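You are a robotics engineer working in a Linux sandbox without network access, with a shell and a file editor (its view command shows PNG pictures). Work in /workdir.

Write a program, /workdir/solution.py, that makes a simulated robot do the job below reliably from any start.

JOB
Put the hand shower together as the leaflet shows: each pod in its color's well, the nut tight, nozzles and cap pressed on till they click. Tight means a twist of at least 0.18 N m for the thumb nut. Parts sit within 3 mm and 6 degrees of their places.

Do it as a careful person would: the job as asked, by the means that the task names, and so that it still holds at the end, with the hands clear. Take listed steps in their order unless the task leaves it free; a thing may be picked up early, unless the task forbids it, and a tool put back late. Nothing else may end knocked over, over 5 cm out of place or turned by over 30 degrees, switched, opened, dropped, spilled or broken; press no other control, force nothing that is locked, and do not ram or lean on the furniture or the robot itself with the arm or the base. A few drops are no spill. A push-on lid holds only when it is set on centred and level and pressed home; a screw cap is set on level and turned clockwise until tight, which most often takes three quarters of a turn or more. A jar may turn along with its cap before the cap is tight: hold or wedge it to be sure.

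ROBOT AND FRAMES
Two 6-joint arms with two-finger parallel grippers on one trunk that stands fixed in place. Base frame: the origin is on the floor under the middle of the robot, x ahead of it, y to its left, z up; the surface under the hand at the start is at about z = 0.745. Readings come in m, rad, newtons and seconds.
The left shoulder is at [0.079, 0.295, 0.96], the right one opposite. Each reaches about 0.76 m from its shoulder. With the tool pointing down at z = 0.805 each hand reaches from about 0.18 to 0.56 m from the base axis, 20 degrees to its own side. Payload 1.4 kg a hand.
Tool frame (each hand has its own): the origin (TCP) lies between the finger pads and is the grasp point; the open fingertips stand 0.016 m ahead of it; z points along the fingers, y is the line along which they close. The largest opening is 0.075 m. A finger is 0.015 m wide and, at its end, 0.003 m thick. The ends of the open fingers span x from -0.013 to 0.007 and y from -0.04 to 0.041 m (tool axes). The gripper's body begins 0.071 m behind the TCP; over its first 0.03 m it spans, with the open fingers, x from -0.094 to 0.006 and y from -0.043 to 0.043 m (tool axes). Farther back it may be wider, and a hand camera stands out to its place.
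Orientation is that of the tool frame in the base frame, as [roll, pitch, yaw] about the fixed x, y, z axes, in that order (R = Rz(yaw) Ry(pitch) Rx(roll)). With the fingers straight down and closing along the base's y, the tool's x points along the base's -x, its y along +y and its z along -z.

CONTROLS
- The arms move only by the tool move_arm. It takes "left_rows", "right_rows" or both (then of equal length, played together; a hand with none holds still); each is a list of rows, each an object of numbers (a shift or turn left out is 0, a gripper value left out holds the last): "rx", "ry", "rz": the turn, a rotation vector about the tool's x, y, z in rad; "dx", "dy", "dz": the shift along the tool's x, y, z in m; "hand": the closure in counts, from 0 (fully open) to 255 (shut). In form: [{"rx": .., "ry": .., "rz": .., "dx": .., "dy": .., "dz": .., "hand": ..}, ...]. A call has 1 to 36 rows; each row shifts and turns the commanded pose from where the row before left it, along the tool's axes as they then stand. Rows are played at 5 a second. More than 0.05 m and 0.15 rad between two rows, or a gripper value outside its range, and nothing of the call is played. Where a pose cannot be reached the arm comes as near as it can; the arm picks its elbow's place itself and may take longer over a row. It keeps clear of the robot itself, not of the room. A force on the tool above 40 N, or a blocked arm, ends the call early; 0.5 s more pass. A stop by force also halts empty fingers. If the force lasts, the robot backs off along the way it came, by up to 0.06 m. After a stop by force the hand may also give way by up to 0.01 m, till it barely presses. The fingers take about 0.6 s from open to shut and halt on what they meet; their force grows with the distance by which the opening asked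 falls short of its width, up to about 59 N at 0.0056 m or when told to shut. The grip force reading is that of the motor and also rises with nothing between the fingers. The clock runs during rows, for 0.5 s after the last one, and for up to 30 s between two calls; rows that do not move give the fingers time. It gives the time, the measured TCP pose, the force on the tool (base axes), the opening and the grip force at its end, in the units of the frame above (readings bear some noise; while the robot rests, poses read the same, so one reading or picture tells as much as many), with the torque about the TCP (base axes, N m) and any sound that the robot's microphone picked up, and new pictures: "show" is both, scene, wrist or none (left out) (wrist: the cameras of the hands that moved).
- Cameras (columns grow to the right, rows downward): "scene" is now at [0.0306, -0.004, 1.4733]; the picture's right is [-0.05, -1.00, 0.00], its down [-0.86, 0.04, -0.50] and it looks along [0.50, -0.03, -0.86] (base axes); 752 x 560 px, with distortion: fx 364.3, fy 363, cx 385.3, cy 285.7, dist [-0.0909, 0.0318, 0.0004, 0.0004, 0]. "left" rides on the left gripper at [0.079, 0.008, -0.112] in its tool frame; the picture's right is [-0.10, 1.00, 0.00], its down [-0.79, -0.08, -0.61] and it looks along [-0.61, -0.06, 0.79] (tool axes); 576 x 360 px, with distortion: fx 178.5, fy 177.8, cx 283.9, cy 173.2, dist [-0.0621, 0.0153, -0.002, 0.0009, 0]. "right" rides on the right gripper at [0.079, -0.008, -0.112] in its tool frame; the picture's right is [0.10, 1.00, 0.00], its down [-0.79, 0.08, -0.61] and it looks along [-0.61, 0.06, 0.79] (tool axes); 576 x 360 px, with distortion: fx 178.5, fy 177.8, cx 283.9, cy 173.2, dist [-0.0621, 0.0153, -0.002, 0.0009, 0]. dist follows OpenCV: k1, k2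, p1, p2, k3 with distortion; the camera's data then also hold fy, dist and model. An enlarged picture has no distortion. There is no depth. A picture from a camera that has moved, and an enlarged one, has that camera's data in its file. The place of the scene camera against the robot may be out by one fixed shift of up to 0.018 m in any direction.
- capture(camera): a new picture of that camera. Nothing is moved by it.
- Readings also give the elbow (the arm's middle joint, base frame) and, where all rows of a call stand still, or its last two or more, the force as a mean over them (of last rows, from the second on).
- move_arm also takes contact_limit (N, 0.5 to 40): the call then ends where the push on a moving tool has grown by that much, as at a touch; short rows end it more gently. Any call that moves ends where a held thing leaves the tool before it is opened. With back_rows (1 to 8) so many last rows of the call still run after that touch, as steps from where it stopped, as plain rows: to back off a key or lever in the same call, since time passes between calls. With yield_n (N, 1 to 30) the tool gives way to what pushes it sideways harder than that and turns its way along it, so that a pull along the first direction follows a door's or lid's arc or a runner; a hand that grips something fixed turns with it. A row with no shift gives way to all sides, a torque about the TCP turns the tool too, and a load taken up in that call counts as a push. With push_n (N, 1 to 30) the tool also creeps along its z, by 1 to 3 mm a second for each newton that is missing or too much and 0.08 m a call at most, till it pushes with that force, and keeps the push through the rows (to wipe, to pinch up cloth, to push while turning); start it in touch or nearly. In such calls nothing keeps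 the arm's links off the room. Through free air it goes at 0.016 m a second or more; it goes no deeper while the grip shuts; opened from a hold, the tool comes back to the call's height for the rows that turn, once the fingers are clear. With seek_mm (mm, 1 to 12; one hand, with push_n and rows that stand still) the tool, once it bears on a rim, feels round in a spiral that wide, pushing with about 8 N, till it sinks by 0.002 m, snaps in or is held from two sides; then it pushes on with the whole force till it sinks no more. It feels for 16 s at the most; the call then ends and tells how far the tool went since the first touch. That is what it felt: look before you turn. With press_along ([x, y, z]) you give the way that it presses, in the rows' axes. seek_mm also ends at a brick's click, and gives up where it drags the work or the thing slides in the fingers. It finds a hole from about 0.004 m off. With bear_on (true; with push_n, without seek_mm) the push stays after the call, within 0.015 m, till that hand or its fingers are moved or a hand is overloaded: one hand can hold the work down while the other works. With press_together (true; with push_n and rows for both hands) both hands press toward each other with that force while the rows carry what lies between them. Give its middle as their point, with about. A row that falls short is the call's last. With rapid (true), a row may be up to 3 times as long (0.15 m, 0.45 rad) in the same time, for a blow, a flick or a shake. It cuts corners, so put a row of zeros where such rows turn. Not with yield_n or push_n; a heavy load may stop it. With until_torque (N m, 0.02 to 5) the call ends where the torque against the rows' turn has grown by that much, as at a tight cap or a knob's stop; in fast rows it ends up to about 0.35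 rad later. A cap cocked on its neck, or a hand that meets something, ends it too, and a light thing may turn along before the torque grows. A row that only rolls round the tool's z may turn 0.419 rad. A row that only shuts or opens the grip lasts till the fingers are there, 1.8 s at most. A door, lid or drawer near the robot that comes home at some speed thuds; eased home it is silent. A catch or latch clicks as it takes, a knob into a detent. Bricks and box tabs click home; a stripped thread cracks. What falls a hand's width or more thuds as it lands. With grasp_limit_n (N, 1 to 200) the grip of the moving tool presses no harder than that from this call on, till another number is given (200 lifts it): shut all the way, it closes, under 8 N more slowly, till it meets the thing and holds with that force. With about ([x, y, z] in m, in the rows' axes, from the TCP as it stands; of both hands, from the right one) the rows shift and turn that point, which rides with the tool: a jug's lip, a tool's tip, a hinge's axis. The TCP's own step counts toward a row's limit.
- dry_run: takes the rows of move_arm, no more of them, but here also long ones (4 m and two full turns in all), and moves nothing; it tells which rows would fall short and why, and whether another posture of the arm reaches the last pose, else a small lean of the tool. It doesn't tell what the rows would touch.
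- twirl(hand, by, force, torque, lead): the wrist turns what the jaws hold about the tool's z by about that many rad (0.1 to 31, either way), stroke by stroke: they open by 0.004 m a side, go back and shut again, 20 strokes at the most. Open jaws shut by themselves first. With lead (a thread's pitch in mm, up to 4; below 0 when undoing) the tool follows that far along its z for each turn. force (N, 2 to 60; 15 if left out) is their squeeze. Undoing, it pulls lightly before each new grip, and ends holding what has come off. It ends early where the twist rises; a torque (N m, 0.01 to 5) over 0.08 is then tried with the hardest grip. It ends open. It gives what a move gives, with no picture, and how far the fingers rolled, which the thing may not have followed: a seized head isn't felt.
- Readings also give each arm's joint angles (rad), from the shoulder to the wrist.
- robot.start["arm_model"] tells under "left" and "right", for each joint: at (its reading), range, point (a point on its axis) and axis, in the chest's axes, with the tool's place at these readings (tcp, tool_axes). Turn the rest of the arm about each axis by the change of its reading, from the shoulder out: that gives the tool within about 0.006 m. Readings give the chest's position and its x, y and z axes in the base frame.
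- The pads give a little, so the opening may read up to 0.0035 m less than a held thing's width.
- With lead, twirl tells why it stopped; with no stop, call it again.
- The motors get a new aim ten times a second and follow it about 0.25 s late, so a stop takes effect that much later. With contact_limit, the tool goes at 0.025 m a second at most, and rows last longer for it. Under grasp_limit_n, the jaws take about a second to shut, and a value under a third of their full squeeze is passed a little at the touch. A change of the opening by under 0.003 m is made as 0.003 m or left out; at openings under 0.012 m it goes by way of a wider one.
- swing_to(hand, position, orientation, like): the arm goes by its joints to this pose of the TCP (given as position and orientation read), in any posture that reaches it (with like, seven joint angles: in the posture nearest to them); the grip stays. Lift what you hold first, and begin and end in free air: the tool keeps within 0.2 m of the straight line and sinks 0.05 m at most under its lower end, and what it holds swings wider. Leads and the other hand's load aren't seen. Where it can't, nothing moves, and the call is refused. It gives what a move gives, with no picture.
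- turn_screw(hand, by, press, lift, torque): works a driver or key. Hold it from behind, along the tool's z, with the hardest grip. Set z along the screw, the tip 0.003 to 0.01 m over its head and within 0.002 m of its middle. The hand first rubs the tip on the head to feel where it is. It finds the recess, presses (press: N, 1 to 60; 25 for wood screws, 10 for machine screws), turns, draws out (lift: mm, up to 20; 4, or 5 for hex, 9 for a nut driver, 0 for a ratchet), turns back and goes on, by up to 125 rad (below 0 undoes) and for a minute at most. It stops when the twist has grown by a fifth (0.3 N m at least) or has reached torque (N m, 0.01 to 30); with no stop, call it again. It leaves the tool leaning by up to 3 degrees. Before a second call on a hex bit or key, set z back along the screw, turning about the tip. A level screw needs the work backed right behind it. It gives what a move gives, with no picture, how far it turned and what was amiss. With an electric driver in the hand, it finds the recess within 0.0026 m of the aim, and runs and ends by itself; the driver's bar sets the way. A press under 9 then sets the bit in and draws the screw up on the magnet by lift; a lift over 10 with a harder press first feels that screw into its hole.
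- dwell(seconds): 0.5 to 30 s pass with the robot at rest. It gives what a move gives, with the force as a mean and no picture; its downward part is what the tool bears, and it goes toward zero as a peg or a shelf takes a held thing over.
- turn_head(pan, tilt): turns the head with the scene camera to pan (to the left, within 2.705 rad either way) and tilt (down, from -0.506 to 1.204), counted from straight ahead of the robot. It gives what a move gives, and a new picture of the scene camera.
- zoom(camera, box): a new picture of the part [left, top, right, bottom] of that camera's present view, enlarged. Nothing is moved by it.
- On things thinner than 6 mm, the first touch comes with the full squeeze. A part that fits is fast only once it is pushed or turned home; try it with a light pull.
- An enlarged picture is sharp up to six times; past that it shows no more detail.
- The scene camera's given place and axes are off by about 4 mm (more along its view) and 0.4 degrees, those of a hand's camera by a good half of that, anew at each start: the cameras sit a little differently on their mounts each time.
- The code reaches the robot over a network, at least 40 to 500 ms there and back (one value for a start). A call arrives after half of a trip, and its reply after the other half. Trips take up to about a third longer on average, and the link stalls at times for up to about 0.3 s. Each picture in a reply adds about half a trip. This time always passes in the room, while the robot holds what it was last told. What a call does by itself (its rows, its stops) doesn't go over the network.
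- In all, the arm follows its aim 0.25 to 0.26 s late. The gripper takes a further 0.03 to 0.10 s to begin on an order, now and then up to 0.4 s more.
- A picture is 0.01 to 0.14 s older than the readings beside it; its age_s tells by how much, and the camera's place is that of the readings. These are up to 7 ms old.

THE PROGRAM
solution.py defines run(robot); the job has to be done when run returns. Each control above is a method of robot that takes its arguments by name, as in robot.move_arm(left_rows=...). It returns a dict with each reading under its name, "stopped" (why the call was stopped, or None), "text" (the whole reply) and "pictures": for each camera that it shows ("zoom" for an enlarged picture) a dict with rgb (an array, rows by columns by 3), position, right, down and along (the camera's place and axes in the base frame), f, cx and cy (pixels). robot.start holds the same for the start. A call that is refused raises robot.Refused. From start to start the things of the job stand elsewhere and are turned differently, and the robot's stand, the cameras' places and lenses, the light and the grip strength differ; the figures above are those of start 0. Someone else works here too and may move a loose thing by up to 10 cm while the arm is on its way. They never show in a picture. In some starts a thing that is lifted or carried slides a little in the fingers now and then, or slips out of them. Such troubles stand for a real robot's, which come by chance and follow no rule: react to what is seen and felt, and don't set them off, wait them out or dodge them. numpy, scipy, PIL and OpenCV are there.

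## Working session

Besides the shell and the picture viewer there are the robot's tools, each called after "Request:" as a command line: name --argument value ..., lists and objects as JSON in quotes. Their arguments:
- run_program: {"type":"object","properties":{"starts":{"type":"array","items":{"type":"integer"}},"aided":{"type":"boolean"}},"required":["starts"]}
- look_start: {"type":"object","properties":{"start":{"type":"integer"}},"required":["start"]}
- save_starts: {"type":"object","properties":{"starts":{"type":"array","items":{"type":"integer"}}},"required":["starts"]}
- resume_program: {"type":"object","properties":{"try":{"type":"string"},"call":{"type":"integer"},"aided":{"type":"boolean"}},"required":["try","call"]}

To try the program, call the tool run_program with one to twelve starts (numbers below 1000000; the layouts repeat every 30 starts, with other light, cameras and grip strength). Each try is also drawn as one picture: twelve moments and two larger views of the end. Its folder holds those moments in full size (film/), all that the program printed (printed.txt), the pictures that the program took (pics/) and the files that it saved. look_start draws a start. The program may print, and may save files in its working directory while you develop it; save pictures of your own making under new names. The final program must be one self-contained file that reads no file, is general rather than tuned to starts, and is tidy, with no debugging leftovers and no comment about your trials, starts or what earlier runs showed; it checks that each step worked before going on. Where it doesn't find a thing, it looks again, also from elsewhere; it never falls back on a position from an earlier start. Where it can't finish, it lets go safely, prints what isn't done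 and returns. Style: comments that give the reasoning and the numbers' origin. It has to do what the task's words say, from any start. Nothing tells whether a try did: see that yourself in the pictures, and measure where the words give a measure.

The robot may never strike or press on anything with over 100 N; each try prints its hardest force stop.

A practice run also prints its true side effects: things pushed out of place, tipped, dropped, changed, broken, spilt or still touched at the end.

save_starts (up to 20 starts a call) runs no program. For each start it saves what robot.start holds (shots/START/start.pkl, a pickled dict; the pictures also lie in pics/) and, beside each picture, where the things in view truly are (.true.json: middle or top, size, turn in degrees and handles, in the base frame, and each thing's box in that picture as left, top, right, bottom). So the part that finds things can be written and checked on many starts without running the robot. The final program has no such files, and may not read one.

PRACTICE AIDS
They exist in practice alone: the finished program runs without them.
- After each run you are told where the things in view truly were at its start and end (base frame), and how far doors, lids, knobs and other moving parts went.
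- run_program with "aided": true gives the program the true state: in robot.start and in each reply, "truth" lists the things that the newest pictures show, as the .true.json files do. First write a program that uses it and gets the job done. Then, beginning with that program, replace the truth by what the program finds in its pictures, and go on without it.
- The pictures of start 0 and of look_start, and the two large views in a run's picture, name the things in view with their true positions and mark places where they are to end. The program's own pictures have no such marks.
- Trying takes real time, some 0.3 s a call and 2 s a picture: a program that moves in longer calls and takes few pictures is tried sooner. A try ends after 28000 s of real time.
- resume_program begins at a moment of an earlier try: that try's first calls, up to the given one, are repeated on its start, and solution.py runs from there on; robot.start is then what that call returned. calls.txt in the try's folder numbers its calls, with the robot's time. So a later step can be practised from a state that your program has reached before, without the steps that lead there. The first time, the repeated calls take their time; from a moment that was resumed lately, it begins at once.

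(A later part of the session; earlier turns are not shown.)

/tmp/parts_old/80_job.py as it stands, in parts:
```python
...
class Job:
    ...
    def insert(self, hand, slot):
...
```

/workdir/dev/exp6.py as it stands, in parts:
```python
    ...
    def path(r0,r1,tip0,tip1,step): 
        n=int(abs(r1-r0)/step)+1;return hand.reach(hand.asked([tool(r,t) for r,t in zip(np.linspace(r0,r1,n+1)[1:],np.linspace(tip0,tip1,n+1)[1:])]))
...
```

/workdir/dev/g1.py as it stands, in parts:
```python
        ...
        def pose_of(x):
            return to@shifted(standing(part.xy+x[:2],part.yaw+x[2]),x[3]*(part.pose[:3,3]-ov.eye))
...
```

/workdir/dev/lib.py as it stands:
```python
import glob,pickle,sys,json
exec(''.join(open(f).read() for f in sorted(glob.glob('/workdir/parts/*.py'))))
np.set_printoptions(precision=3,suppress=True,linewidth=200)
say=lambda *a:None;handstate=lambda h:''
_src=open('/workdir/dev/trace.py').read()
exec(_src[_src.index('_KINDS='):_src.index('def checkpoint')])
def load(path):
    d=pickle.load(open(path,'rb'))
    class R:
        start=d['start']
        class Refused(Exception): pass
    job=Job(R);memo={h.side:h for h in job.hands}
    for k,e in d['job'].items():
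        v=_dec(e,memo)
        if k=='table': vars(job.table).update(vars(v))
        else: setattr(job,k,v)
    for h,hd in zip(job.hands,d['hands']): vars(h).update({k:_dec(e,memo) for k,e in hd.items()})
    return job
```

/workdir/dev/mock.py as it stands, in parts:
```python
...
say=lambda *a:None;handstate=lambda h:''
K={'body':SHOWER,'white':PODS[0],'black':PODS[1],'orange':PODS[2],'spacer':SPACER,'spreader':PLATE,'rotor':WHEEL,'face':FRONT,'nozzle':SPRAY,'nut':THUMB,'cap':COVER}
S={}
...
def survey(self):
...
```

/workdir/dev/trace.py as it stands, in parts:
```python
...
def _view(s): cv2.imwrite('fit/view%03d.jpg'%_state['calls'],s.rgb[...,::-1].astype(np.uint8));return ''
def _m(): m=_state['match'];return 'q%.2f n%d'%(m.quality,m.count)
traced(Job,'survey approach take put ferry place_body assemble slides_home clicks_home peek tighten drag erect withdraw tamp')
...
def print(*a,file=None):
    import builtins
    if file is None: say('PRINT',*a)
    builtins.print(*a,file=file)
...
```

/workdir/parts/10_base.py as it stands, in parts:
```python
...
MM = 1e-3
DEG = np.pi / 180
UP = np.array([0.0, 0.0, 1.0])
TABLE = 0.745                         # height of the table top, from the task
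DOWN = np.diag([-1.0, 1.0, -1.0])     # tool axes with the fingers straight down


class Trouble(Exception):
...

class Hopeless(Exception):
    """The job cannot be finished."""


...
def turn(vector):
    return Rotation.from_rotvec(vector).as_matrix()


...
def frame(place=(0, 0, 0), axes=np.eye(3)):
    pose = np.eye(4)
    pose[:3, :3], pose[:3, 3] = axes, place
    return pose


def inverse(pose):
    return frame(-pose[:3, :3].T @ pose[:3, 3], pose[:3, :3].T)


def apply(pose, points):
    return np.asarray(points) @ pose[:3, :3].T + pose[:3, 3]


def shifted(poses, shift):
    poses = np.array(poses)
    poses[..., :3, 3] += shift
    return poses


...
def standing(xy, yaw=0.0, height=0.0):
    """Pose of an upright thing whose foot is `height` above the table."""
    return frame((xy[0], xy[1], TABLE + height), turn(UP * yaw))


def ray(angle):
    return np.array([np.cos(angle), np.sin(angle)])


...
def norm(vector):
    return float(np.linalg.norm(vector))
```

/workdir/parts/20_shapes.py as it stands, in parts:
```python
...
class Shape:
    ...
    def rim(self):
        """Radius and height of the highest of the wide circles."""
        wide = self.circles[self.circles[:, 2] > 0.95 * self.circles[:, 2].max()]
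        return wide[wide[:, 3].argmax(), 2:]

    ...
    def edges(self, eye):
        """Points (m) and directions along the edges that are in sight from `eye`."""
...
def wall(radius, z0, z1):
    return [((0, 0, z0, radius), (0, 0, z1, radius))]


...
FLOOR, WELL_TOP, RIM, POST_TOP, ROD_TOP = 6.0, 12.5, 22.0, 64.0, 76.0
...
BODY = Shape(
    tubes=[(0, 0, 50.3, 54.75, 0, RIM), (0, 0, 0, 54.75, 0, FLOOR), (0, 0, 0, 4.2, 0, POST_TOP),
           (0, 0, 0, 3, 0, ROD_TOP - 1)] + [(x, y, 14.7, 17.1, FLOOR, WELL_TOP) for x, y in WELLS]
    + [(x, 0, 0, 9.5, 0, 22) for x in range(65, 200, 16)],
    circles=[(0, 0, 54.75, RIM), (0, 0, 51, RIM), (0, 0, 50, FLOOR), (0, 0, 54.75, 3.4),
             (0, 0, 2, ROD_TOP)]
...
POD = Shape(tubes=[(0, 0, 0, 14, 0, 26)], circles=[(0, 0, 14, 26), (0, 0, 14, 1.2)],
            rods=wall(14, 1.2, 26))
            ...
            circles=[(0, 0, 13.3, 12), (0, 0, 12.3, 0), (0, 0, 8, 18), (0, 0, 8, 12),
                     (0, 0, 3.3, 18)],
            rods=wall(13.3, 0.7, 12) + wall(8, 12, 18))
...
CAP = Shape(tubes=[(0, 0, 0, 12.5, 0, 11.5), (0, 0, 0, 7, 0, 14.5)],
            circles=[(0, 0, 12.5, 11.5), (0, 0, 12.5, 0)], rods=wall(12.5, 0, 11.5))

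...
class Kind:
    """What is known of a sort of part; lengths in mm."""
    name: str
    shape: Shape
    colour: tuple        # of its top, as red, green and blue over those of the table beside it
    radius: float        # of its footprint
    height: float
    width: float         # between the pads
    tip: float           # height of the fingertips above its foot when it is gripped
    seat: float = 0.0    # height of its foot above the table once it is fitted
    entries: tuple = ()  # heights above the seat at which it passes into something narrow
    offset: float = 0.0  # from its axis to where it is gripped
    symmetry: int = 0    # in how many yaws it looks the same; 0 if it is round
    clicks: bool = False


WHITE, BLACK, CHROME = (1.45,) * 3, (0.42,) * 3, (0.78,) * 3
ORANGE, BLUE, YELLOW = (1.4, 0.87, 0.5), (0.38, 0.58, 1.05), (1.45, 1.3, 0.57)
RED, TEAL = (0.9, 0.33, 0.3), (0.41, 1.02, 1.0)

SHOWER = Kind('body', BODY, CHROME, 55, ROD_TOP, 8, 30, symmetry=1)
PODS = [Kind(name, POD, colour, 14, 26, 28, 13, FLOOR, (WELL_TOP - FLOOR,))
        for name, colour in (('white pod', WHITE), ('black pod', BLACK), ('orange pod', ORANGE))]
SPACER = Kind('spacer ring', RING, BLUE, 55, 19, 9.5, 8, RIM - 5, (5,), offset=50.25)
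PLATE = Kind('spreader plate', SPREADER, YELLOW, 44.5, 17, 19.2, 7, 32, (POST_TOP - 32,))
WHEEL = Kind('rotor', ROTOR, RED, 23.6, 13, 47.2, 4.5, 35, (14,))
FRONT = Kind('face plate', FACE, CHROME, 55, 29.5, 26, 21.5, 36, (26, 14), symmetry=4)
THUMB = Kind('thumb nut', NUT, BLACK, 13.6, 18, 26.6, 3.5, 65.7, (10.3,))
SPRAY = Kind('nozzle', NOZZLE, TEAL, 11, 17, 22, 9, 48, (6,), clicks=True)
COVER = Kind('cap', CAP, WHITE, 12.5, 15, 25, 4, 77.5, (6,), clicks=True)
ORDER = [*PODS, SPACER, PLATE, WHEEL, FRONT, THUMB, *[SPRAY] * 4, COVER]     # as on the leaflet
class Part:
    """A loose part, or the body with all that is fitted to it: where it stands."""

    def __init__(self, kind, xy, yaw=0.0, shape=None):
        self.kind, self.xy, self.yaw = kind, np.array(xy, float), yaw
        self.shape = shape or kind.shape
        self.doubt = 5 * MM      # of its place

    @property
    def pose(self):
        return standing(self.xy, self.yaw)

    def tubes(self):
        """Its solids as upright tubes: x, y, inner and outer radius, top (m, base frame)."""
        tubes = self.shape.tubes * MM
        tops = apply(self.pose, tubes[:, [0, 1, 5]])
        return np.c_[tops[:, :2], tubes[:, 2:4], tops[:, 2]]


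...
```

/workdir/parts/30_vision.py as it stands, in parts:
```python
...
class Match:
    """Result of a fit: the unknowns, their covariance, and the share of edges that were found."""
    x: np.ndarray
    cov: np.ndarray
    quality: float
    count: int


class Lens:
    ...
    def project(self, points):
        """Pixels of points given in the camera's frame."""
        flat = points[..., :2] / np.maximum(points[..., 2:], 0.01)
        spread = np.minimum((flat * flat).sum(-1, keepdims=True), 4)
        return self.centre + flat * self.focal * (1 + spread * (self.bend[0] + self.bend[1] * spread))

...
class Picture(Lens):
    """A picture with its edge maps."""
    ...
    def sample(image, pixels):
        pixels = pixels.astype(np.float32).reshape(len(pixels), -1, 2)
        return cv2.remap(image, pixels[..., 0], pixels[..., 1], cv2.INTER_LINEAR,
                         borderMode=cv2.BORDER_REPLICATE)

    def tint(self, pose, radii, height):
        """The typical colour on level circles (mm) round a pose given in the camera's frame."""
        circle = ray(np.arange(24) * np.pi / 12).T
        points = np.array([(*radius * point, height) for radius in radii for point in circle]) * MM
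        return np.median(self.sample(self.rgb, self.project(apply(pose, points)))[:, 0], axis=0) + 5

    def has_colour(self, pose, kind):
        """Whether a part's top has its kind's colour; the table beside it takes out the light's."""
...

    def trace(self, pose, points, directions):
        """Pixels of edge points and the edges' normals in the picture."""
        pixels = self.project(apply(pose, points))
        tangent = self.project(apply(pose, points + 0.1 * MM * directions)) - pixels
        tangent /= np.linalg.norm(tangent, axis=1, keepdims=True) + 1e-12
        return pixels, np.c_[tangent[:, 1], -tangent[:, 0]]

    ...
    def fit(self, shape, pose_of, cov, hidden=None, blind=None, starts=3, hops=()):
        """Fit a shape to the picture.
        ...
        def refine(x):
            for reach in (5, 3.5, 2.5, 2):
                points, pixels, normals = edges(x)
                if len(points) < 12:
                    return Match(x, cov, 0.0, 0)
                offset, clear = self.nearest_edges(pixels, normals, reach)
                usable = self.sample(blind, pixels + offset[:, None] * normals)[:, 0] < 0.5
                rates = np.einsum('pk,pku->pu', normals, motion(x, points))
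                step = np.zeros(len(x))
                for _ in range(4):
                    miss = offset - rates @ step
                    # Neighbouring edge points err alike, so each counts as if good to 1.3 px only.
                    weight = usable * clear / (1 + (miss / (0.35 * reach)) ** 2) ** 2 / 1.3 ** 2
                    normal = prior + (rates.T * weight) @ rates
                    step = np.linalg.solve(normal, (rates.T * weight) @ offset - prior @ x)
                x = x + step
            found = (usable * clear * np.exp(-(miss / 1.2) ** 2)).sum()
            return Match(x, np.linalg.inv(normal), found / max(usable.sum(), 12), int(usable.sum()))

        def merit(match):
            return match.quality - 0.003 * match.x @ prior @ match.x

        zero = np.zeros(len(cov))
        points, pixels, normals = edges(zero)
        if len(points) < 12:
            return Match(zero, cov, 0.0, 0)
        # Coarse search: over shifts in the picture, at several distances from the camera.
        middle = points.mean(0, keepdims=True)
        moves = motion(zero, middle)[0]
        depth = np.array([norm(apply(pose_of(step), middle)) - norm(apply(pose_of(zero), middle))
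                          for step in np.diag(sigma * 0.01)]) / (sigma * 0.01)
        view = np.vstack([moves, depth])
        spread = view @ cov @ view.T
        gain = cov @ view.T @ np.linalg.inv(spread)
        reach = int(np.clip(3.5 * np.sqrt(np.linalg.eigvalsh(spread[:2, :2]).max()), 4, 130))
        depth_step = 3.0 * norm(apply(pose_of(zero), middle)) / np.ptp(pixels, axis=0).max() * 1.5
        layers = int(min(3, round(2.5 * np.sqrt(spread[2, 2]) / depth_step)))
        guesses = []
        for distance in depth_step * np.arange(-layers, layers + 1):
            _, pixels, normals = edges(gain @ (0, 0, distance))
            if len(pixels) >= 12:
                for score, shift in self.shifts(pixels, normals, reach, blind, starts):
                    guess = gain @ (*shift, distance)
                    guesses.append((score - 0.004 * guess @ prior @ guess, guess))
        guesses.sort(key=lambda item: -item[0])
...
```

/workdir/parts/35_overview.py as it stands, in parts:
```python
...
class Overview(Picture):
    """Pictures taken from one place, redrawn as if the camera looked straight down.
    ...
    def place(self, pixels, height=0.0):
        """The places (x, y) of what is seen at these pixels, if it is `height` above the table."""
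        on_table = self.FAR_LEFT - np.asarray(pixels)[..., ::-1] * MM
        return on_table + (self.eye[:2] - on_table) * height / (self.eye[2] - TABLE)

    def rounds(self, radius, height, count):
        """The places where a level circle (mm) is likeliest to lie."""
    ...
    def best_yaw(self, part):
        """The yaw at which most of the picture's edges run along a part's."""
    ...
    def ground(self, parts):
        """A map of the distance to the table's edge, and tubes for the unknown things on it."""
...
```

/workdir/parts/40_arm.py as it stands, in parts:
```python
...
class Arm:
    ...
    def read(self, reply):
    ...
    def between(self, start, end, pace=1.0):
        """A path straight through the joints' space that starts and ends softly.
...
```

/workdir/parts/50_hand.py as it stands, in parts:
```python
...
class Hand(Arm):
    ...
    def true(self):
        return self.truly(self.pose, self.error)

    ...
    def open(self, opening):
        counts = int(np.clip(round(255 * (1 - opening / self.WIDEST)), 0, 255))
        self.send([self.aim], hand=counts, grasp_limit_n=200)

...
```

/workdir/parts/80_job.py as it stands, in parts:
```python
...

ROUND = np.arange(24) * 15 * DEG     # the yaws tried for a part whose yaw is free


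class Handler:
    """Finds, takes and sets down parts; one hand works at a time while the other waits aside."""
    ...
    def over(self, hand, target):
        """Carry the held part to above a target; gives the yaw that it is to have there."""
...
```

View /workdir/v/a.jpg

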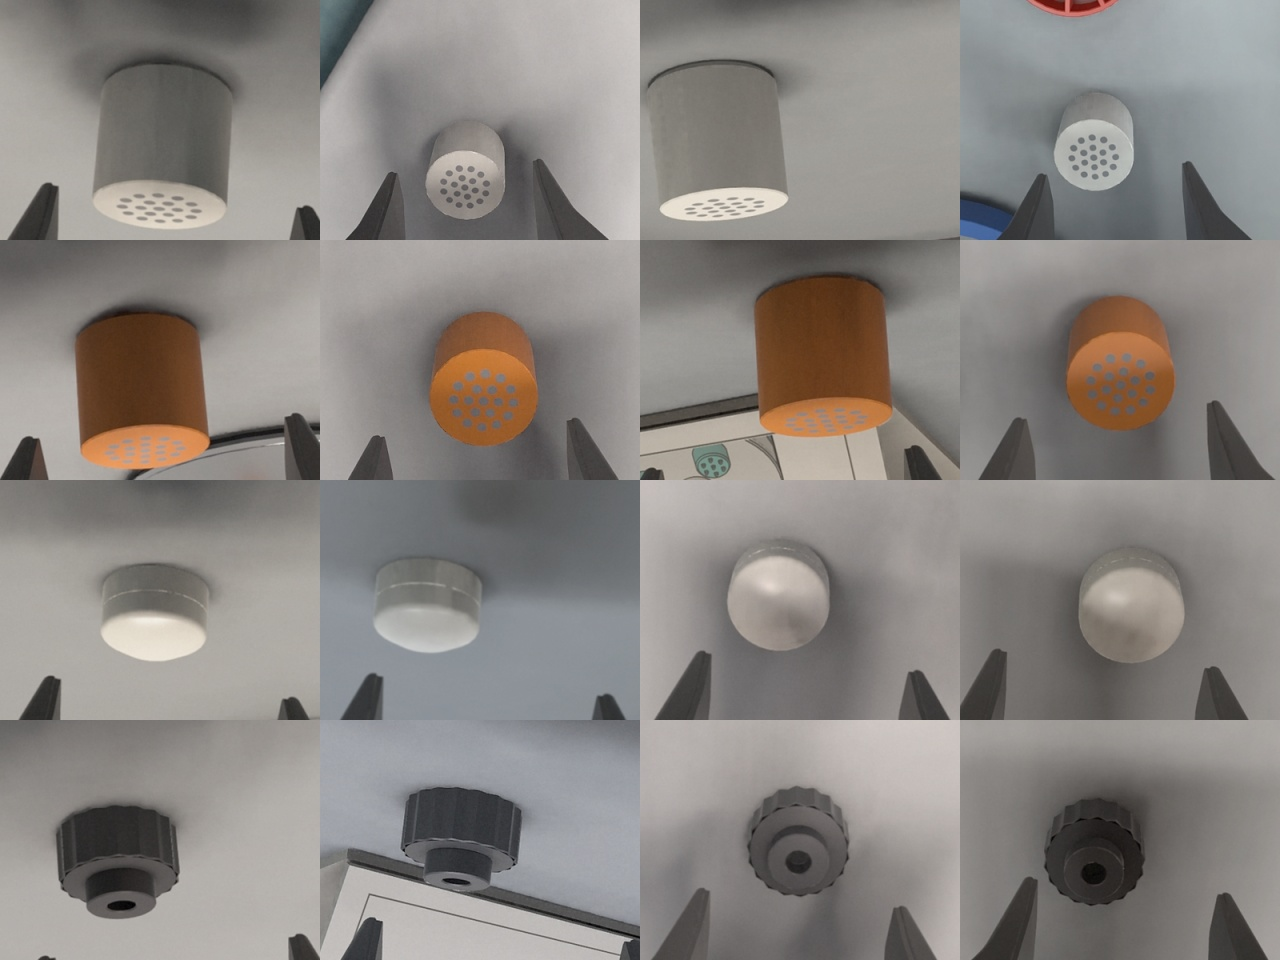

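```bash
cd /workdir && rm -rf old/parts_c8 && cp -r parts old/parts_c8 && cat > /tmp/e.py <<'EOF'
import sys;sys.path.insert(0,'/workdir/dev');from ed import *
B,S,V,O,A,H,T,P,J,X=['parts/'+f for f in sorted(__import__('os').listdir('parts')) if f.endswith('.py')]
sub(B,'''DOWN = np.diag([-1.0, 1.0, -1.0])     # tool axes with the fingers straight down
''','''DOWN = np.diag([-1.0, 1.0, -1.0])     # tool axes with the fingers straight down
ROUND = np.arange(24) * 15 * DEG      # the yaws tried where a yaw is free or unknown
''')
sub(B,'''class Hopeless(Exception):''','''class Tipped(Exception):
    """A part lies another way up than was thought, so the step has to be planned anew."""


class Hopeless(Exception):''')
sub(J,'''ROUND = np.arange(24) * 15 * DEG     # the yaws tried for a part whose yaw is free


''','')
# shapes
sub(S,'''                     (0, 0, 3.3, 18)],''','''                     (0, 0, 3.3, 18), (0, 0, 3.3, 0)],''')
sub(S,'''circles=[(0, 0, 12.5, 11.5), (0, 0, 12.5, 0)], rods=wall(12.5, 0, 11.5))''','''circles=[(0, 0, 12.5, 11.5), (0, 0, 12.5, 0), (0, 0, 8, 0)], rods=wall(12.5, 0, 11.5))''')
sub(S,'''    clicks: bool = False
''','''    clicks: bool = False
    rests: tuple = ()    # angles (degrees) from upright at which it can come to rest after a fall
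    pattern: str = ''    # the end that is not plain, where its outline does not tell the ends apart

    @property
    def waist(self):
        """The point on its axis by which it is gripped when it has fallen over."""
        return UP * max(self.shape.tubes[0, 4:].mean(), 8) * MM

    def resting(self, tilt):
        """Its pose when it has tipped toward x by `tilt`, with its waist over the origin."""
        axes = turn((0, tilt, 0))
        lowest = (self.shape.tubes[:, 4:] * np.cos(tilt) - self.shape.tubes[:, 3:4] * np.sin(tilt)).min()
        return frame((-axes[0] @ self.waist, 0, -lowest * MM), axes)
''')
sub(S,'''PODS = [Kind(name, POD, colour, 14, 26, 28, 13, FLOOR, (WELL_TOP - FLOOR,))
''','''PODS = [Kind(name, POD, colour, 14, 26, 28, 13, FLOOR, (WELL_TOP - FLOOR,), rests=(90, 180),
             pattern='top')
''')
sub(S,'''65.7, (10.3,))''','''65.7, (10.3,), rests=(90, 131, 180))''')
sub(S,'''48, (6,), clicks=True)''','''48, (6,), clicks=True, rests=(61, 92, 180))''')
sub(S,'''77.5, (6,), clicks=True)''','''77.5, (6,), clicks=True, rests=(90, 180),
             pattern='foot')''')
between(S,'''    """A loose part, or the body with all that is fitted to it: where it stands."""''','''    def tubes(self):
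        """Its solids''','''    """A loose part, or the body with all that is fitted to it: where and how it rests."""

    def __init__(self, kind, xy, yaw=0.0, tilt=0, shape=None):
        self.kind, self.xy, self.yaw = kind, np.array(xy, float), yaw
        self.tilt = tilt         # degrees from upright, toward its yaw
        self.shape = shape or kind.shape
        self.doubt = 5 * MM      # of its place

    def corrected(self, x):
        """Its pose if it is off by x[:2] and turned by x[2]."""
        return standing(self.xy + x[:2], self.yaw + x[2]) @ self.kind.resting(self.tilt * DEG)

    @property
    def pose(self):
        return self.corrected(np.zeros(3))

    def stances(self):
        """The part in all the ways in which it may have come to rest here."""
        return [Part(self.kind, self.xy, yaw, tilt) for tilt in (0, *self.kind.rests)
                for yaw in (ROUND if tilt % 180 else (0,))]

''')
sub(S,"tops = apply(self.pose, tubes[:, [0, 1, 5]])","tops = apply(standing(self.xy, self.yaw), tubes[:, [0, 1, 5]])")
# vision
sub(V,'''    """Result of a fit: the unknowns, their covariance, and the share of edges that were found."""
    x: np.ndarray
    cov: np.ndarray
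    quality: float
    count: int
''','''    """Result of a fit: the unknowns, their covariance, and the share of edges that were found."""
    x: np.ndarray
    cov: np.ndarray
    quality: float
    pose: np.ndarray     # of the shape, in the camera's frame
''')
sub(V,"return Match(x, cov, 0.0, 0)","return Match(x, cov, 0.0, pose_of(x))")
sub(V,"return Match(zero, cov, 0.0, 0)","return Match(zero, cov, 0.0, pose_of(zero))")
sub(V,"found / max(usable.sum(), 12), int(usable.sum()))","found / max(usable.sum(), 12), pose_of(x))")
sub(V,"layers = int(min(3, round(","layers = int(min(12, round(")
sub(V,'''    def trace(self, pose, points, directions):''','''    def busyness(self, pose, radius, height):
        """The share of a level disc (mm) that is covered with clear edges."""
        spiral = np.arange(0.5, 300)
        points = np.c_[(radius * np.sqrt(spiral / 300) * ray(2.4 * spiral)).T, np.full(300, height)] * MM
        pixels = self.project(apply(pose, points))
        slopes = np.dstack([self.sample(slope, pixels) for slope in self.slopes])
        return np.mean(np.linalg.norm(slopes, axis=2) > 3 * self.faint)

    def trace(self, pose, points, directions):''')
EOF
python3 /tmp/e.py && sed -i "s/def _m(): m=_state\['match'\];return 'q%.2f n%d'%(m.quality,m.count)/def _m(): m=_state['match'];return 'q%.2f'%m.quality/" dev/trace.py && cat > dev/g4.py <<'EOF'
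exec(open('/workdir/dev/lib.py').read())
def pic(d): return Picture(dict(rgb=d['rgb'],position=(0,0,0),right=(1,0,0),down=(0,1,0),along=(0,0,1),f=d['f'][0],fy=d['f'][1],cx=d['c'][0],cy=d['c'][1]))
import collections
R=collections.defaultdict(list)
for f,k,q in pickle.load(open('dev/approaches.pkl','rb')):
    if q>0.4 and ('pod' in k or k=='cap'):
        d=pickle.load(open(f,'rb'));T=d['rec'][-1]['T'];p=pic(d);e=inverse(T)[:3,3]
        z=26 if 'pod' in k else 11.5
        R[k].append((round(p.busyness(T,10,z),2),round((e[2]-z*MM)/norm(e),2)))
for k,v in R.items(): print(k,[tuple(map(float,x)) for x in sorted(v)])
for s in (42,59,55):
    d=pickle.load(open(f'/workdir/runs/025_start{s}/survey.pkl','rb'));ov=Overview(d['tiles'])
    K={'white':PODS[0],'black':PODS[1],'orange':PODS[2],'nozzle':SPRAY,'nut':THUMB,'cap':COVER}
    for t in d['truth']:
        for w,k in K.items():
            if w in t['name'] and t['tilt']:
                c=ov.rounds(*k.shape.rim(),400);dist=np.linalg.norm(c-t['centre'][:2],axis=1)
                print(s,t['name'],t['tilt'],[(int(i),round(dist[i]*1e3),bool(ov.has_colour(inverse(ov.pose)@standing(c[i]),k))) for i in np.flatnonzero(dist<0.025)])
EOF
./py dev/g4.py
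```

```text
Traceback (most recent call last):
  File "/tmp/e.py", line 3, in <module>
    sub(B,'''DOWN = np.diag([-1.0, 1.0, -1.0])     # tool axes with the fingers straight down
    ~~~^^^^^^^^^^^^^^^^^^^^^^^^^^^^^^^^^^^^^^^^^^^^^^^^^^^^^^^^^^^^^^^^^^^^^^^^^^^^^^^^^^^^^^
  File "/workdir/dev/ed.py", line 3, in sub
    p='/workdir/parts/'+f; s=open(p).read()
                             ~~~~^^^
FileNotFoundError: [Errno 2] No such file or directory: '/workdir/parts/parts/10_base.py'
python3.13: can't open file '/workdir/dev/g4.py': [Errno 2] No such file or directory
```

```bash
cd /workdir && cat dev/ed.py && sed -i "s#\['parts/'+f for f#[f for f#" /tmp/e.py && python3 /tmp/e.py && sed -i "s/def _m(): m=_state\['match'\];return 'q%.2f n%d'%(m.quality,m.count)/def _m(): m=_state['match'];return 'q%.2f'%m.quality/" dev/trace.py; cat > dev/g4.py <<'EOF'
exec(open('/workdir/dev/lib.py').read())
def pic(d): return Picture(dict(rgb=d['rgb'],position=(0,0,0),right=(1,0,0),down=(0,1,0),along=(0,0,1),f=d['f'][0],fy=d['f'][1],cx=d['c'][0],cy=d['c'][1]))
import collections
R=collections.defaultdict(list)
for f,k,q in pickle.load(open('dev/approaches.pkl','rb')):
    if q>0.4 and ('pod' in k or k=='cap'):
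        d=pickle.load(open(f,'rb'));T=d['rec'][-1]['T'];p=pic(d);e=inverse(T)[:3,3]
        z=26 if 'pod' in k else 11.5
        R[k].append((round(p.busyness(T,10,z),2),round((e[2]-z*MM)/norm(e),2)))
for k,v in R.items(): print(k,[tuple(map(float,x)) for x in sorted(v)])
for s in (42,59,55):
    d=pickle.load(open(f'/workdir/runs/025_start{s}/survey.pkl','rb'));ov=Overview(d['tiles'])
    K={'white':PODS[0],'black':PODS[1],'orange':PODS[2],'nozzle':SPRAY,'nut':THUMB,'cap':COVER}
    for t in d['truth']:
        for w,k in K.items():
            if w in t['name'] and t['tilt']:
                c=ov.rounds(*k.shape.rim(),400);dist=np.linalg.norm(c-t['centre'][:2],axis=1)
                print(s,t['name'],t['tilt'],[(int(i),round(dist[i]*1e3),bool(ov.has_colour(inverse(ov.pose)@standing(c[i]),k))) for i in np.flatnonzero(dist<0.025)])
EOF
./py dev/g4.py
```

```text
import sys
def sub(f, a, b):
    p='/workdir/parts/'+f; s=open(p).read()
    assert s.count(a)==1, (f, s.count(a), a[:80])
    open(p,'w').write(s.replace(a,b))
def between(f, a, z, b):
    "replace from a up to (not including) z"
    p='/workdir/parts/'+f; s=open(p).read()
    assert s.count(a)==1, (f, s.count(a), a[:80])
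    i=s.index(a); j=s.index(z,i+1) if z else len(s)
    open(p,'w').write(s[:i]+b+s[j:])
orange pod [(0.36, 0.77), (0.51, 0.78), (0.52, 0.76), (0.52, 0.76), (0.53, 0.78), (0.54, 0.77), (0.56, 0.77), (0.6, 0.76), (0.63, 0.77), (0.66, 0.27), (0.67, 0.78), (0.7, 0.31), (0.73, 0.32)]
black pod [(0.43, 0.71), (0.46, 0.77), (0.53, 0.76), (0.53, 0.77), (0.54, 0.76), (0.57, 0.77), (0.59, 0.77), (0.59, 0.78), (0.62, 0.76), (0.63, 0.7), (0.68, 0.73), (0.72, 0.33), (0.76, 0.29)]
cap [(0.0, 0.69), (0.0, 0.84), (0.0, 0.85), (0.01, 0.38), (0.06, 0.41), (0.07, 0.85), (0.09, 0.84)]
white pod [(0.45, 0.77), (0.49, 0.77), (0.52, 0.77), (0.55, 0.75), (0.57, 0.75), (0.57, 0.76), (0.58, 0.77), (0.6, 0.77), (0.67, 0.33), (0.68, 0.3), (0.69, 0.78), (0.71, 0.16), (0.72, 0.26), (0.73, 0.19), (0.73, 0.22), (0.74, 0.2)]
42 white filter pod 180 [(0, 9, True), (68, 18, False)]
42 orange filter pod 180 [(1, 10, True), (14, 18, True), (300, 24, False)]
42 spray nozzle 61 [(14, 14, True), (19, 9, True)]
42 center cap 180 [(0, 10, True)]
59 black filter pod 90 [(11, 13, True), (27, 20, True)]
59 orange filter pod 180 [(1, 10, True)]
59 spray nozzle 180 [(5, 10, True)]
59 center cap 180 [(0, 10, True)]
55 white filter pod 92 [(8, 6, True), (50, 21, False)]
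55 black filter pod 91 [(7, 5, True), (21, 10, True)]
55 spray nozzle 93 [(8, 6, True)]
```

```bash
cd /workdir && cat > /tmp/e.py <<'EOF'
import sys;sys.path.insert(0,'/workdir/dev');from ed import *
B,S,V,O,A,H,T,P,J,X=[f for f in sorted(__import__('os').listdir('parts')) if f.endswith('.py')]
between(O,'''    def place(self, pixels, height=0.0):''','''    def best_yaw(''','''    def place(self, pixels):
        """The places (x, y) on the table that these pixels show."""
        return self.FAR_LEFT - np.asarray(pixels)[..., ::-1] * MM

    def rounds(self, shape, count):
        """The places where a shape's widest circles are likeliest to lie."""
        score = 0
        for _, _, radius, height in shape.circles[shape.circles[:, 2] > 0.9 * shape.rim()[0]]:
            # What is above the table seems larger, and farther from the spot under the camera.
            scale = 1 / (1 - height * MM / (self.eye[2] - TABLE))
            x, y = np.meshgrid(*[np.arange(-int(scale * radius) - 4, int(scale * radius) + 5)] * 2)
            band = np.exp(-((np.hypot(x, y) - scale * radius) / (1 + radius / 50)) ** 2)
            doubled = ray(2 * np.arctan2(y, x)) * band / band.sum()
            seen = sum(cv2.filter2D(self.grain[..., i], -1, doubled[i]) for i in (0, 1))
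            score += cv2.warpAffine(seen, np.c_[np.eye(2) / scale, self.centre * (1 - 1 / scale)],
                                    tuple(self.size))
        rows, columns = np.nonzero((score >= cv2.dilate(score, np.ones((13, 13)))) & (score > 0.15))
        best = np.argsort(-score[rows, columns])[:count]
        return self.place(np.c_[columns[best], rows[best]])

''')
between(O,'''    def candidates(self, kind, shape):''','''    def ground(self, parts):''','''    def rate(self, part, doubt):
        """Fit a part: corrects its place, and gives the share of its edges that are found."""
        def pose_of(x):
            # The camera's height is not exact either: things seem nearer or farther than they are.
            farther = x[3] * (np.r_[part.xy, TABLE] - self.eye)
            return inverse(self.pose) @ shifted(part.corrected(x), farther)

        match = self.fit(part.shape, pose_of, np.diag([doubt, doubt, 4 * DEG, 0.012]) ** 2, starts=1)
        part.xy, part.yaw = part.xy + match.x[:2], part.yaw + match.x[2]
        return match.quality

    def candidates(self, kind, shape):
        """Places at which the picture has a kind's round outline and colour, as upright parts."""
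        for xy in self.rounds(shape, 8 if kind.radius > 20 else 40):
            part = Part(kind, xy, shape=shape)
            if kind is SHOWER or self.has_colour(inverse(self.pose) @ part.pose, kind):
                if kind.symmetry:
                    part.yaw = self.best_yaw(part)
                yield part

    def find(self, kinds, body_shape):
        """The body and parts of these kinds; of two that claim one place the better fit wins."""
        wanted, found = [SHOWER, *kinds], []

        def is_new(part):
            return part.kind in wanted and all(norm(part.xy - other.xy) / MM > other.kind.radius + 4
                                               for other in found)

        def accept(claims, least):
            # Large parts go first, because small circles are found on them too.
            for quality, part in sorted(claims, key=lambda claim: (claim[1].kind.radius < 20, -claim[0])):
                if quality > least and is_new(part):
                    wanted.remove(part.kind)
                    found.append(part)

        candidates = [part for kind in dict.fromkeys(wanted)
                      for part in self.candidates(kind, body_shape if kind is SHOWER else kind.shape)]
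        claims = [(self.rate(part, 1.5 * MM), part) for part in candidates]
        accept([claim for claim in claims if not claim[1].kind.rests], 0.36)
        accept(claims, 0.55)
        # What is still missing may have fallen over.
        accept([(self.rate(stance, 3 * MM), stance) for part in candidates if is_new(part)
                for stance in part.stances()], 0.36)
        return found

''')
EOF
python3 /tmp/e.py; cat > dev/g5.py <<'EOF'
exec(open('/workdir/dev/lib.py').read())
import time,os
K={'body':SHOWER,'white':PODS[0],'black':PODS[1],'orange':PODS[2],'spacer':SPACER,'spreader':PLATE,'rotor':WHEEL,'face':FRONT,'nozzle':SPRAY,'nut':THUMB,'cap':COVER}
_rate=Overview.rate
def rate(s,p,d): p.q=_rate(s,p,d);return p.q
Overview.rate=rate
for f in sys.argv[1:]:
    d=pickle.load(open(f+'/survey.pkl','rb'));ov=Overview(d['tiles']);t0=time.time()
    n=int(f.split('start')[1]);truth=d.get('truth') or json.load(open(f'/workdir/shots/{n%30}/pics/000_scene.true.json'))['things']
    F=ov.find(ORDER,BODY);out=[]
    for p in F:
        c=[(norm(np.array(t['centre'][:2])-(0.0745*ray(t['yaw']*DEG) if p.kind is SHOWER else 0)-p.xy),t['tilt']) for t in truth if any(w in t['name'] and k is p.kind for w,k in K.items())]
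        e,tl=min(c) if c else (9,0)
        if e>0.022 or tl or p.tilt or p.q<0.5: out.append('%s q%.2f e%.0f tilt %d/%d'%(p.kind.name,p.q,e*1e3,p.tilt,tl))
    print(f[-11:],len(F),'%.1fs'%(time.time()-t0),out,flush=True)
EOF
(./py dev/g5.py runs/019_start[67]* > /tmp/a.txt &); ./py dev/g5.py runs/025_start{42,59,55} runs/019_start8*; sleep 45; cat /tmp/a.txt
```

```text
025_start42 14 7.0s ['orange pod q0.94 e9 tilt 0/180', 'cap q0.81 e10 tilt 0/180', 'white pod q0.70 e9 tilt 0/180', 'nozzle q0.57 e6 tilt 0/61']
025_start59 14 6.5s ['orange pod q0.95 e10 tilt 0/180', 'nozzle q0.86 e10 tilt 0/180', 'cap q0.72 e10 tilt 0/180', 'black pod q0.82 e9 tilt 90/90']
025_start55 14 10.4s ['body q0.48 e4 tilt 0/0', 'nozzle q0.58 e4 tilt 0/93', 'black pod q0.84 e3 tilt 90/91', 'white pod q0.64 e608 tilt 90/92']
019_start80 14 6.2s []
019_start83 14 6.1s []
019_start85 14 5.9s ['spreader plate q0.91 e25 tilt 0/0']
019_start88 14 6.0s []
019_start60 14 6.6s []
019_start61 14 6.3s []
019_start63 14 6.2s []
019_start66 14 6.2s []
019_start67 14 6.1s []
019_start72 14 5.9s []
019_start73 14 6.0s []
019_start77 14 5.8s []
```

```bash
cd /workdir && cat > dev/g6.py <<'EOF'
exec(open('/workdir/dev/lib.py').read())
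d=pickle.load(open('runs/025_start55/survey.pkl','rb'));ov=Overview(d['tiles'])
im=np.clip(255*(ov.rgb/255)**0.7,0,255).astype(np.uint8)
for p in ov.candidates(PODS[0],POD):
    r=[(ov.rate(s,3*MM),s) for s in p.stances()];q,s=max(r,key=lambda a:a[0])
    print(p.xy*1e3,round(q,2),s.xy*1e3,s.tilt,s.yaw/DEG,ov.tint(inverse(ov.pose)@s.pose@frame((0,0,0)),(4,8),13),ov.tint(inverse(ov.pose)@standing(s.xy),(30,36),13))
    T=inverse(ov.pose)@s.pose;P,_=POD.edges(inverse(T)[:3,3])
    for u in ov.project(apply(T,P)).astype(int): im[u[1]%800,u[0]%1400]=(255,0,0)
cv2.imwrite('v/a.jpg',im[...,::-1])
EOF
./py dev/g6.py
```

```text
[389.  18.] 0.45 [390.633  17.491] 180 -0.00016127121197565537 [177.908 172.096 159.339] [120.267 116.335 114.512]
[ 362. -272.] 0.27 [ 358.247 -265.541] 90 329.5589652536447 [30.449 78.554 76.689] [132.304 132.989 128.767]
[448. -76.] 0.36 [446.371 -73.945] 0 0.0005278677539620447 [205.684 198.818 185.309] [135.909 136.605 132.396]
[409. 149.] 0.34 [397.634 148.599] 0 -0.0018838062177348044 [26.394 65.187 64.609] [136.54  137.221 134.097]
[382. 232.] 0.31 [378.121 225.762] 90 34.39433051174272 [37.852 92.431 90.76 ] [144.478 147.854 147.207]
[642. 162.] 0.42 [640.885 161.524] 90 194.8234072697062 [173.332 109.149  73.889] [125.681 125.355 121.091]
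[ 464. -232.] 0.29 [ 455.743 -230.437] 0 0.0014193339683787154 [36.52  68.35  66.636] [133.909 134.15  129.879]
[791.  20.] 0.4 [792.109  19.78 ] 180 0.001269951755535112 [124.055 118.891 109.446] [127.998 123.788 114.316]
[ 783. -268.] 0.33 [ 772.442 -264.295] 90 117.81560470946651 [78.033 76.108 76.028] [80.016 77.858 78.058]
[396. 329.] 0.63 [393.575 330.347] 90 12.44837231680707 [225.345 223.771 214.625] [138.181 140.366 140.744]
[ 641. -292.] 0.56 [ 632.813 -288.485] 180 0.001133100956144013 [56.549 55.58  55.088] [128.718 128.578 123.823]
[661. 467.] 0.31 [660.372 467.376] 90 224.47826899369085 [176.488 149.051  49.837] [174.922 149.891  55.894]
[877. 198.] 0.42 [877.082 196.282] 90 91.45178300460924 [138.928 134.693 127.459] [150.531 146.53  136.132]
[789.   4.] 0.34 [789.978   3.985] 90 178.1178686353367 [124.61  120.109 109.453] [125.174 120.889 111.149]
[818.   4.] 0.41 [818.624   8.17 ] 90 326.5854221417524 [123.243 119.271 108.88 ] [126.444 121.825 112.004]
[818.  19.] 0.39 [808.716  23.105] 90 29.7745462473509 [122.475 117.62  107.697] [124.675 121.256 111.643]
[872. 226.] 0.37 [870.016 225.997] 90 0.9093928979174064 [163.833 158.289 148.586] [161.03  155.766 145.219]
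[819. 252.] 0.37 [815.535 248.979] 90 11.937698044924721 [104.293 104.071  95.987] [161.526 154.707 144.634]
[ 426. -601.] 0.36 [ 434.401 -593.492] 90 322.5771989469748 [90.842 80.483 66.536] [85.977 70.215 33.353]
[849. 187.] 0.48 [849.344 184.516] 90 55.24585297318486 [133.304 131.173 122.849] [134.057 130.129 121.189]
[ 488. -594.] 0.44 [ 490.146 -593.103] 90 346.14993970148623 [114.054 117.403 107.242] [113.154 116.75  108.059]
[911.   5.] 0.65 [904.015   7.323] 90 268.1499114456894 [168.902 162.569 150.875] [152.678 147.042 137.01 ]
[856. 161.] 0.4 [848.731 155.386] 90 316.90384758585367 [50.903 82.959 78.425] [134.797 131.852 123.985]
[326.  33.] 0.3 [330.719  33.523] 90 270.3295502870599 [149.582 147.839 144.429] [104.81   99.781  85.814]
```

View /workdir/v/a.jpg

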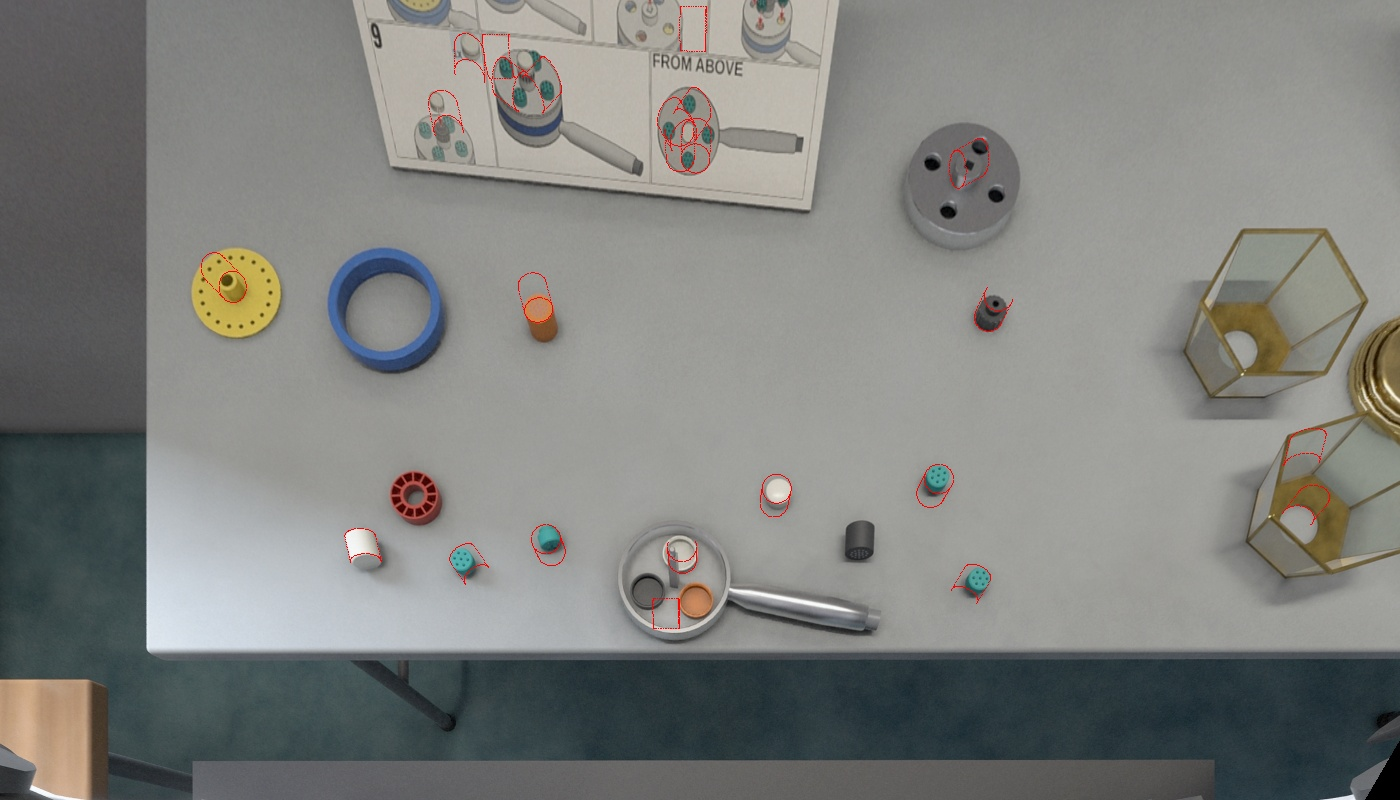

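```bash
cd /workdir && cat > dev/g7.py <<'EOF'
exec(open('/workdir/dev/lib.py').read())
import collections
R=collections.defaultdict(list)
K={'white':PODS[0],'black':PODS[1],'nut':THUMB,'cap':COVER,'face':FRONT}
for n in range(30):
    st=pickle.load(open(f'shots/{n}/start.pkl','rb'));p=Picture(st['pictures']['scene'])
    for t in json.load(open(f'shots/{n}/pics/000_scene.true.json'))['things']:
        for w,k in K.items():
            if w in t['name']:
                r,h=k.shape.rim();b=t['box'];best=[]
                # the box gives the place in the picture without the camera's error
                T=inverse(p.pose)@standing(t['centre'][:2]);c=apply(T,(0,0,k.height/2*MM));u=np.array([b[0]+b[2],b[1]+b[3]])/2-0.5
                T[:2,3]+=(u-p.project(c))/p.focal*c[2]
                R[w].append((p.tint(T,(r*.3,r*.6),h)/p.tint(T,(r+16,r+22),h/2)).mean())
for k,v in R.items(): print(k,np.sort(v).round(2))
EOF
./py dev/g7.py
```

```text
Traceback (most recent call last):
  File "/workdir/dev/g7.py", line 10, in <module>
    r,h=k.shape.rim();b=t['box'];best=[]
                        ~^^^^^^^
KeyError: 'box'
```

```bash
cd /workdir && sed -i "s/if w in t\['name'\]:/if w in t['name'] and 'box' in t:/" dev/g7.py && ./py dev/g7.py
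```

```text
white [1.25 1.28 1.28 1.3  1.3  1.32 1.33 1.33 1.33 1.34 1.37 1.37 1.38 1.39 1.4  1.4  1.41 1.42 1.42 1.42 1.44 1.45 1.46 1.46 1.5  1.52 1.64 1.94]
black [0.55 0.59 0.6  0.61 0.62 0.62 0.63 0.63 0.63 0.64 0.64 0.64 0.65 0.66 0.66 0.66 0.66 0.67 0.67 0.68 0.69 0.69 0.69 0.69 0.71 0.72 0.74]
face [0.4  0.51 0.55 0.58 0.6  0.61 0.61 0.62 0.63 0.63 0.64 0.67 0.67 0.67 0.67 0.68 0.71 0.71 0.74 0.75 0.75 0.76 0.79 0.84 0.89 0.94 1.21 1.97]
nut [0.37 0.38 0.38 0.39 0.4  0.4  0.4  0.41 0.41 0.41 0.43 0.43 0.43 0.43 0.44 0.44 0.44 0.45 0.45 0.45 0.45 0.46 0.47 0.47 0.48 0.48 0.49 0.52 0.53 0.62]
cap [1.27 1.39 1.42 1.42 1.43 1.43 1.44 1.44 1.44 1.45 1.45 1.47 1.47 1.47 1.48 1.49 1.49 1.49 1.49 1.5  1.51 1.52 1.52 1.55 1.57]
```

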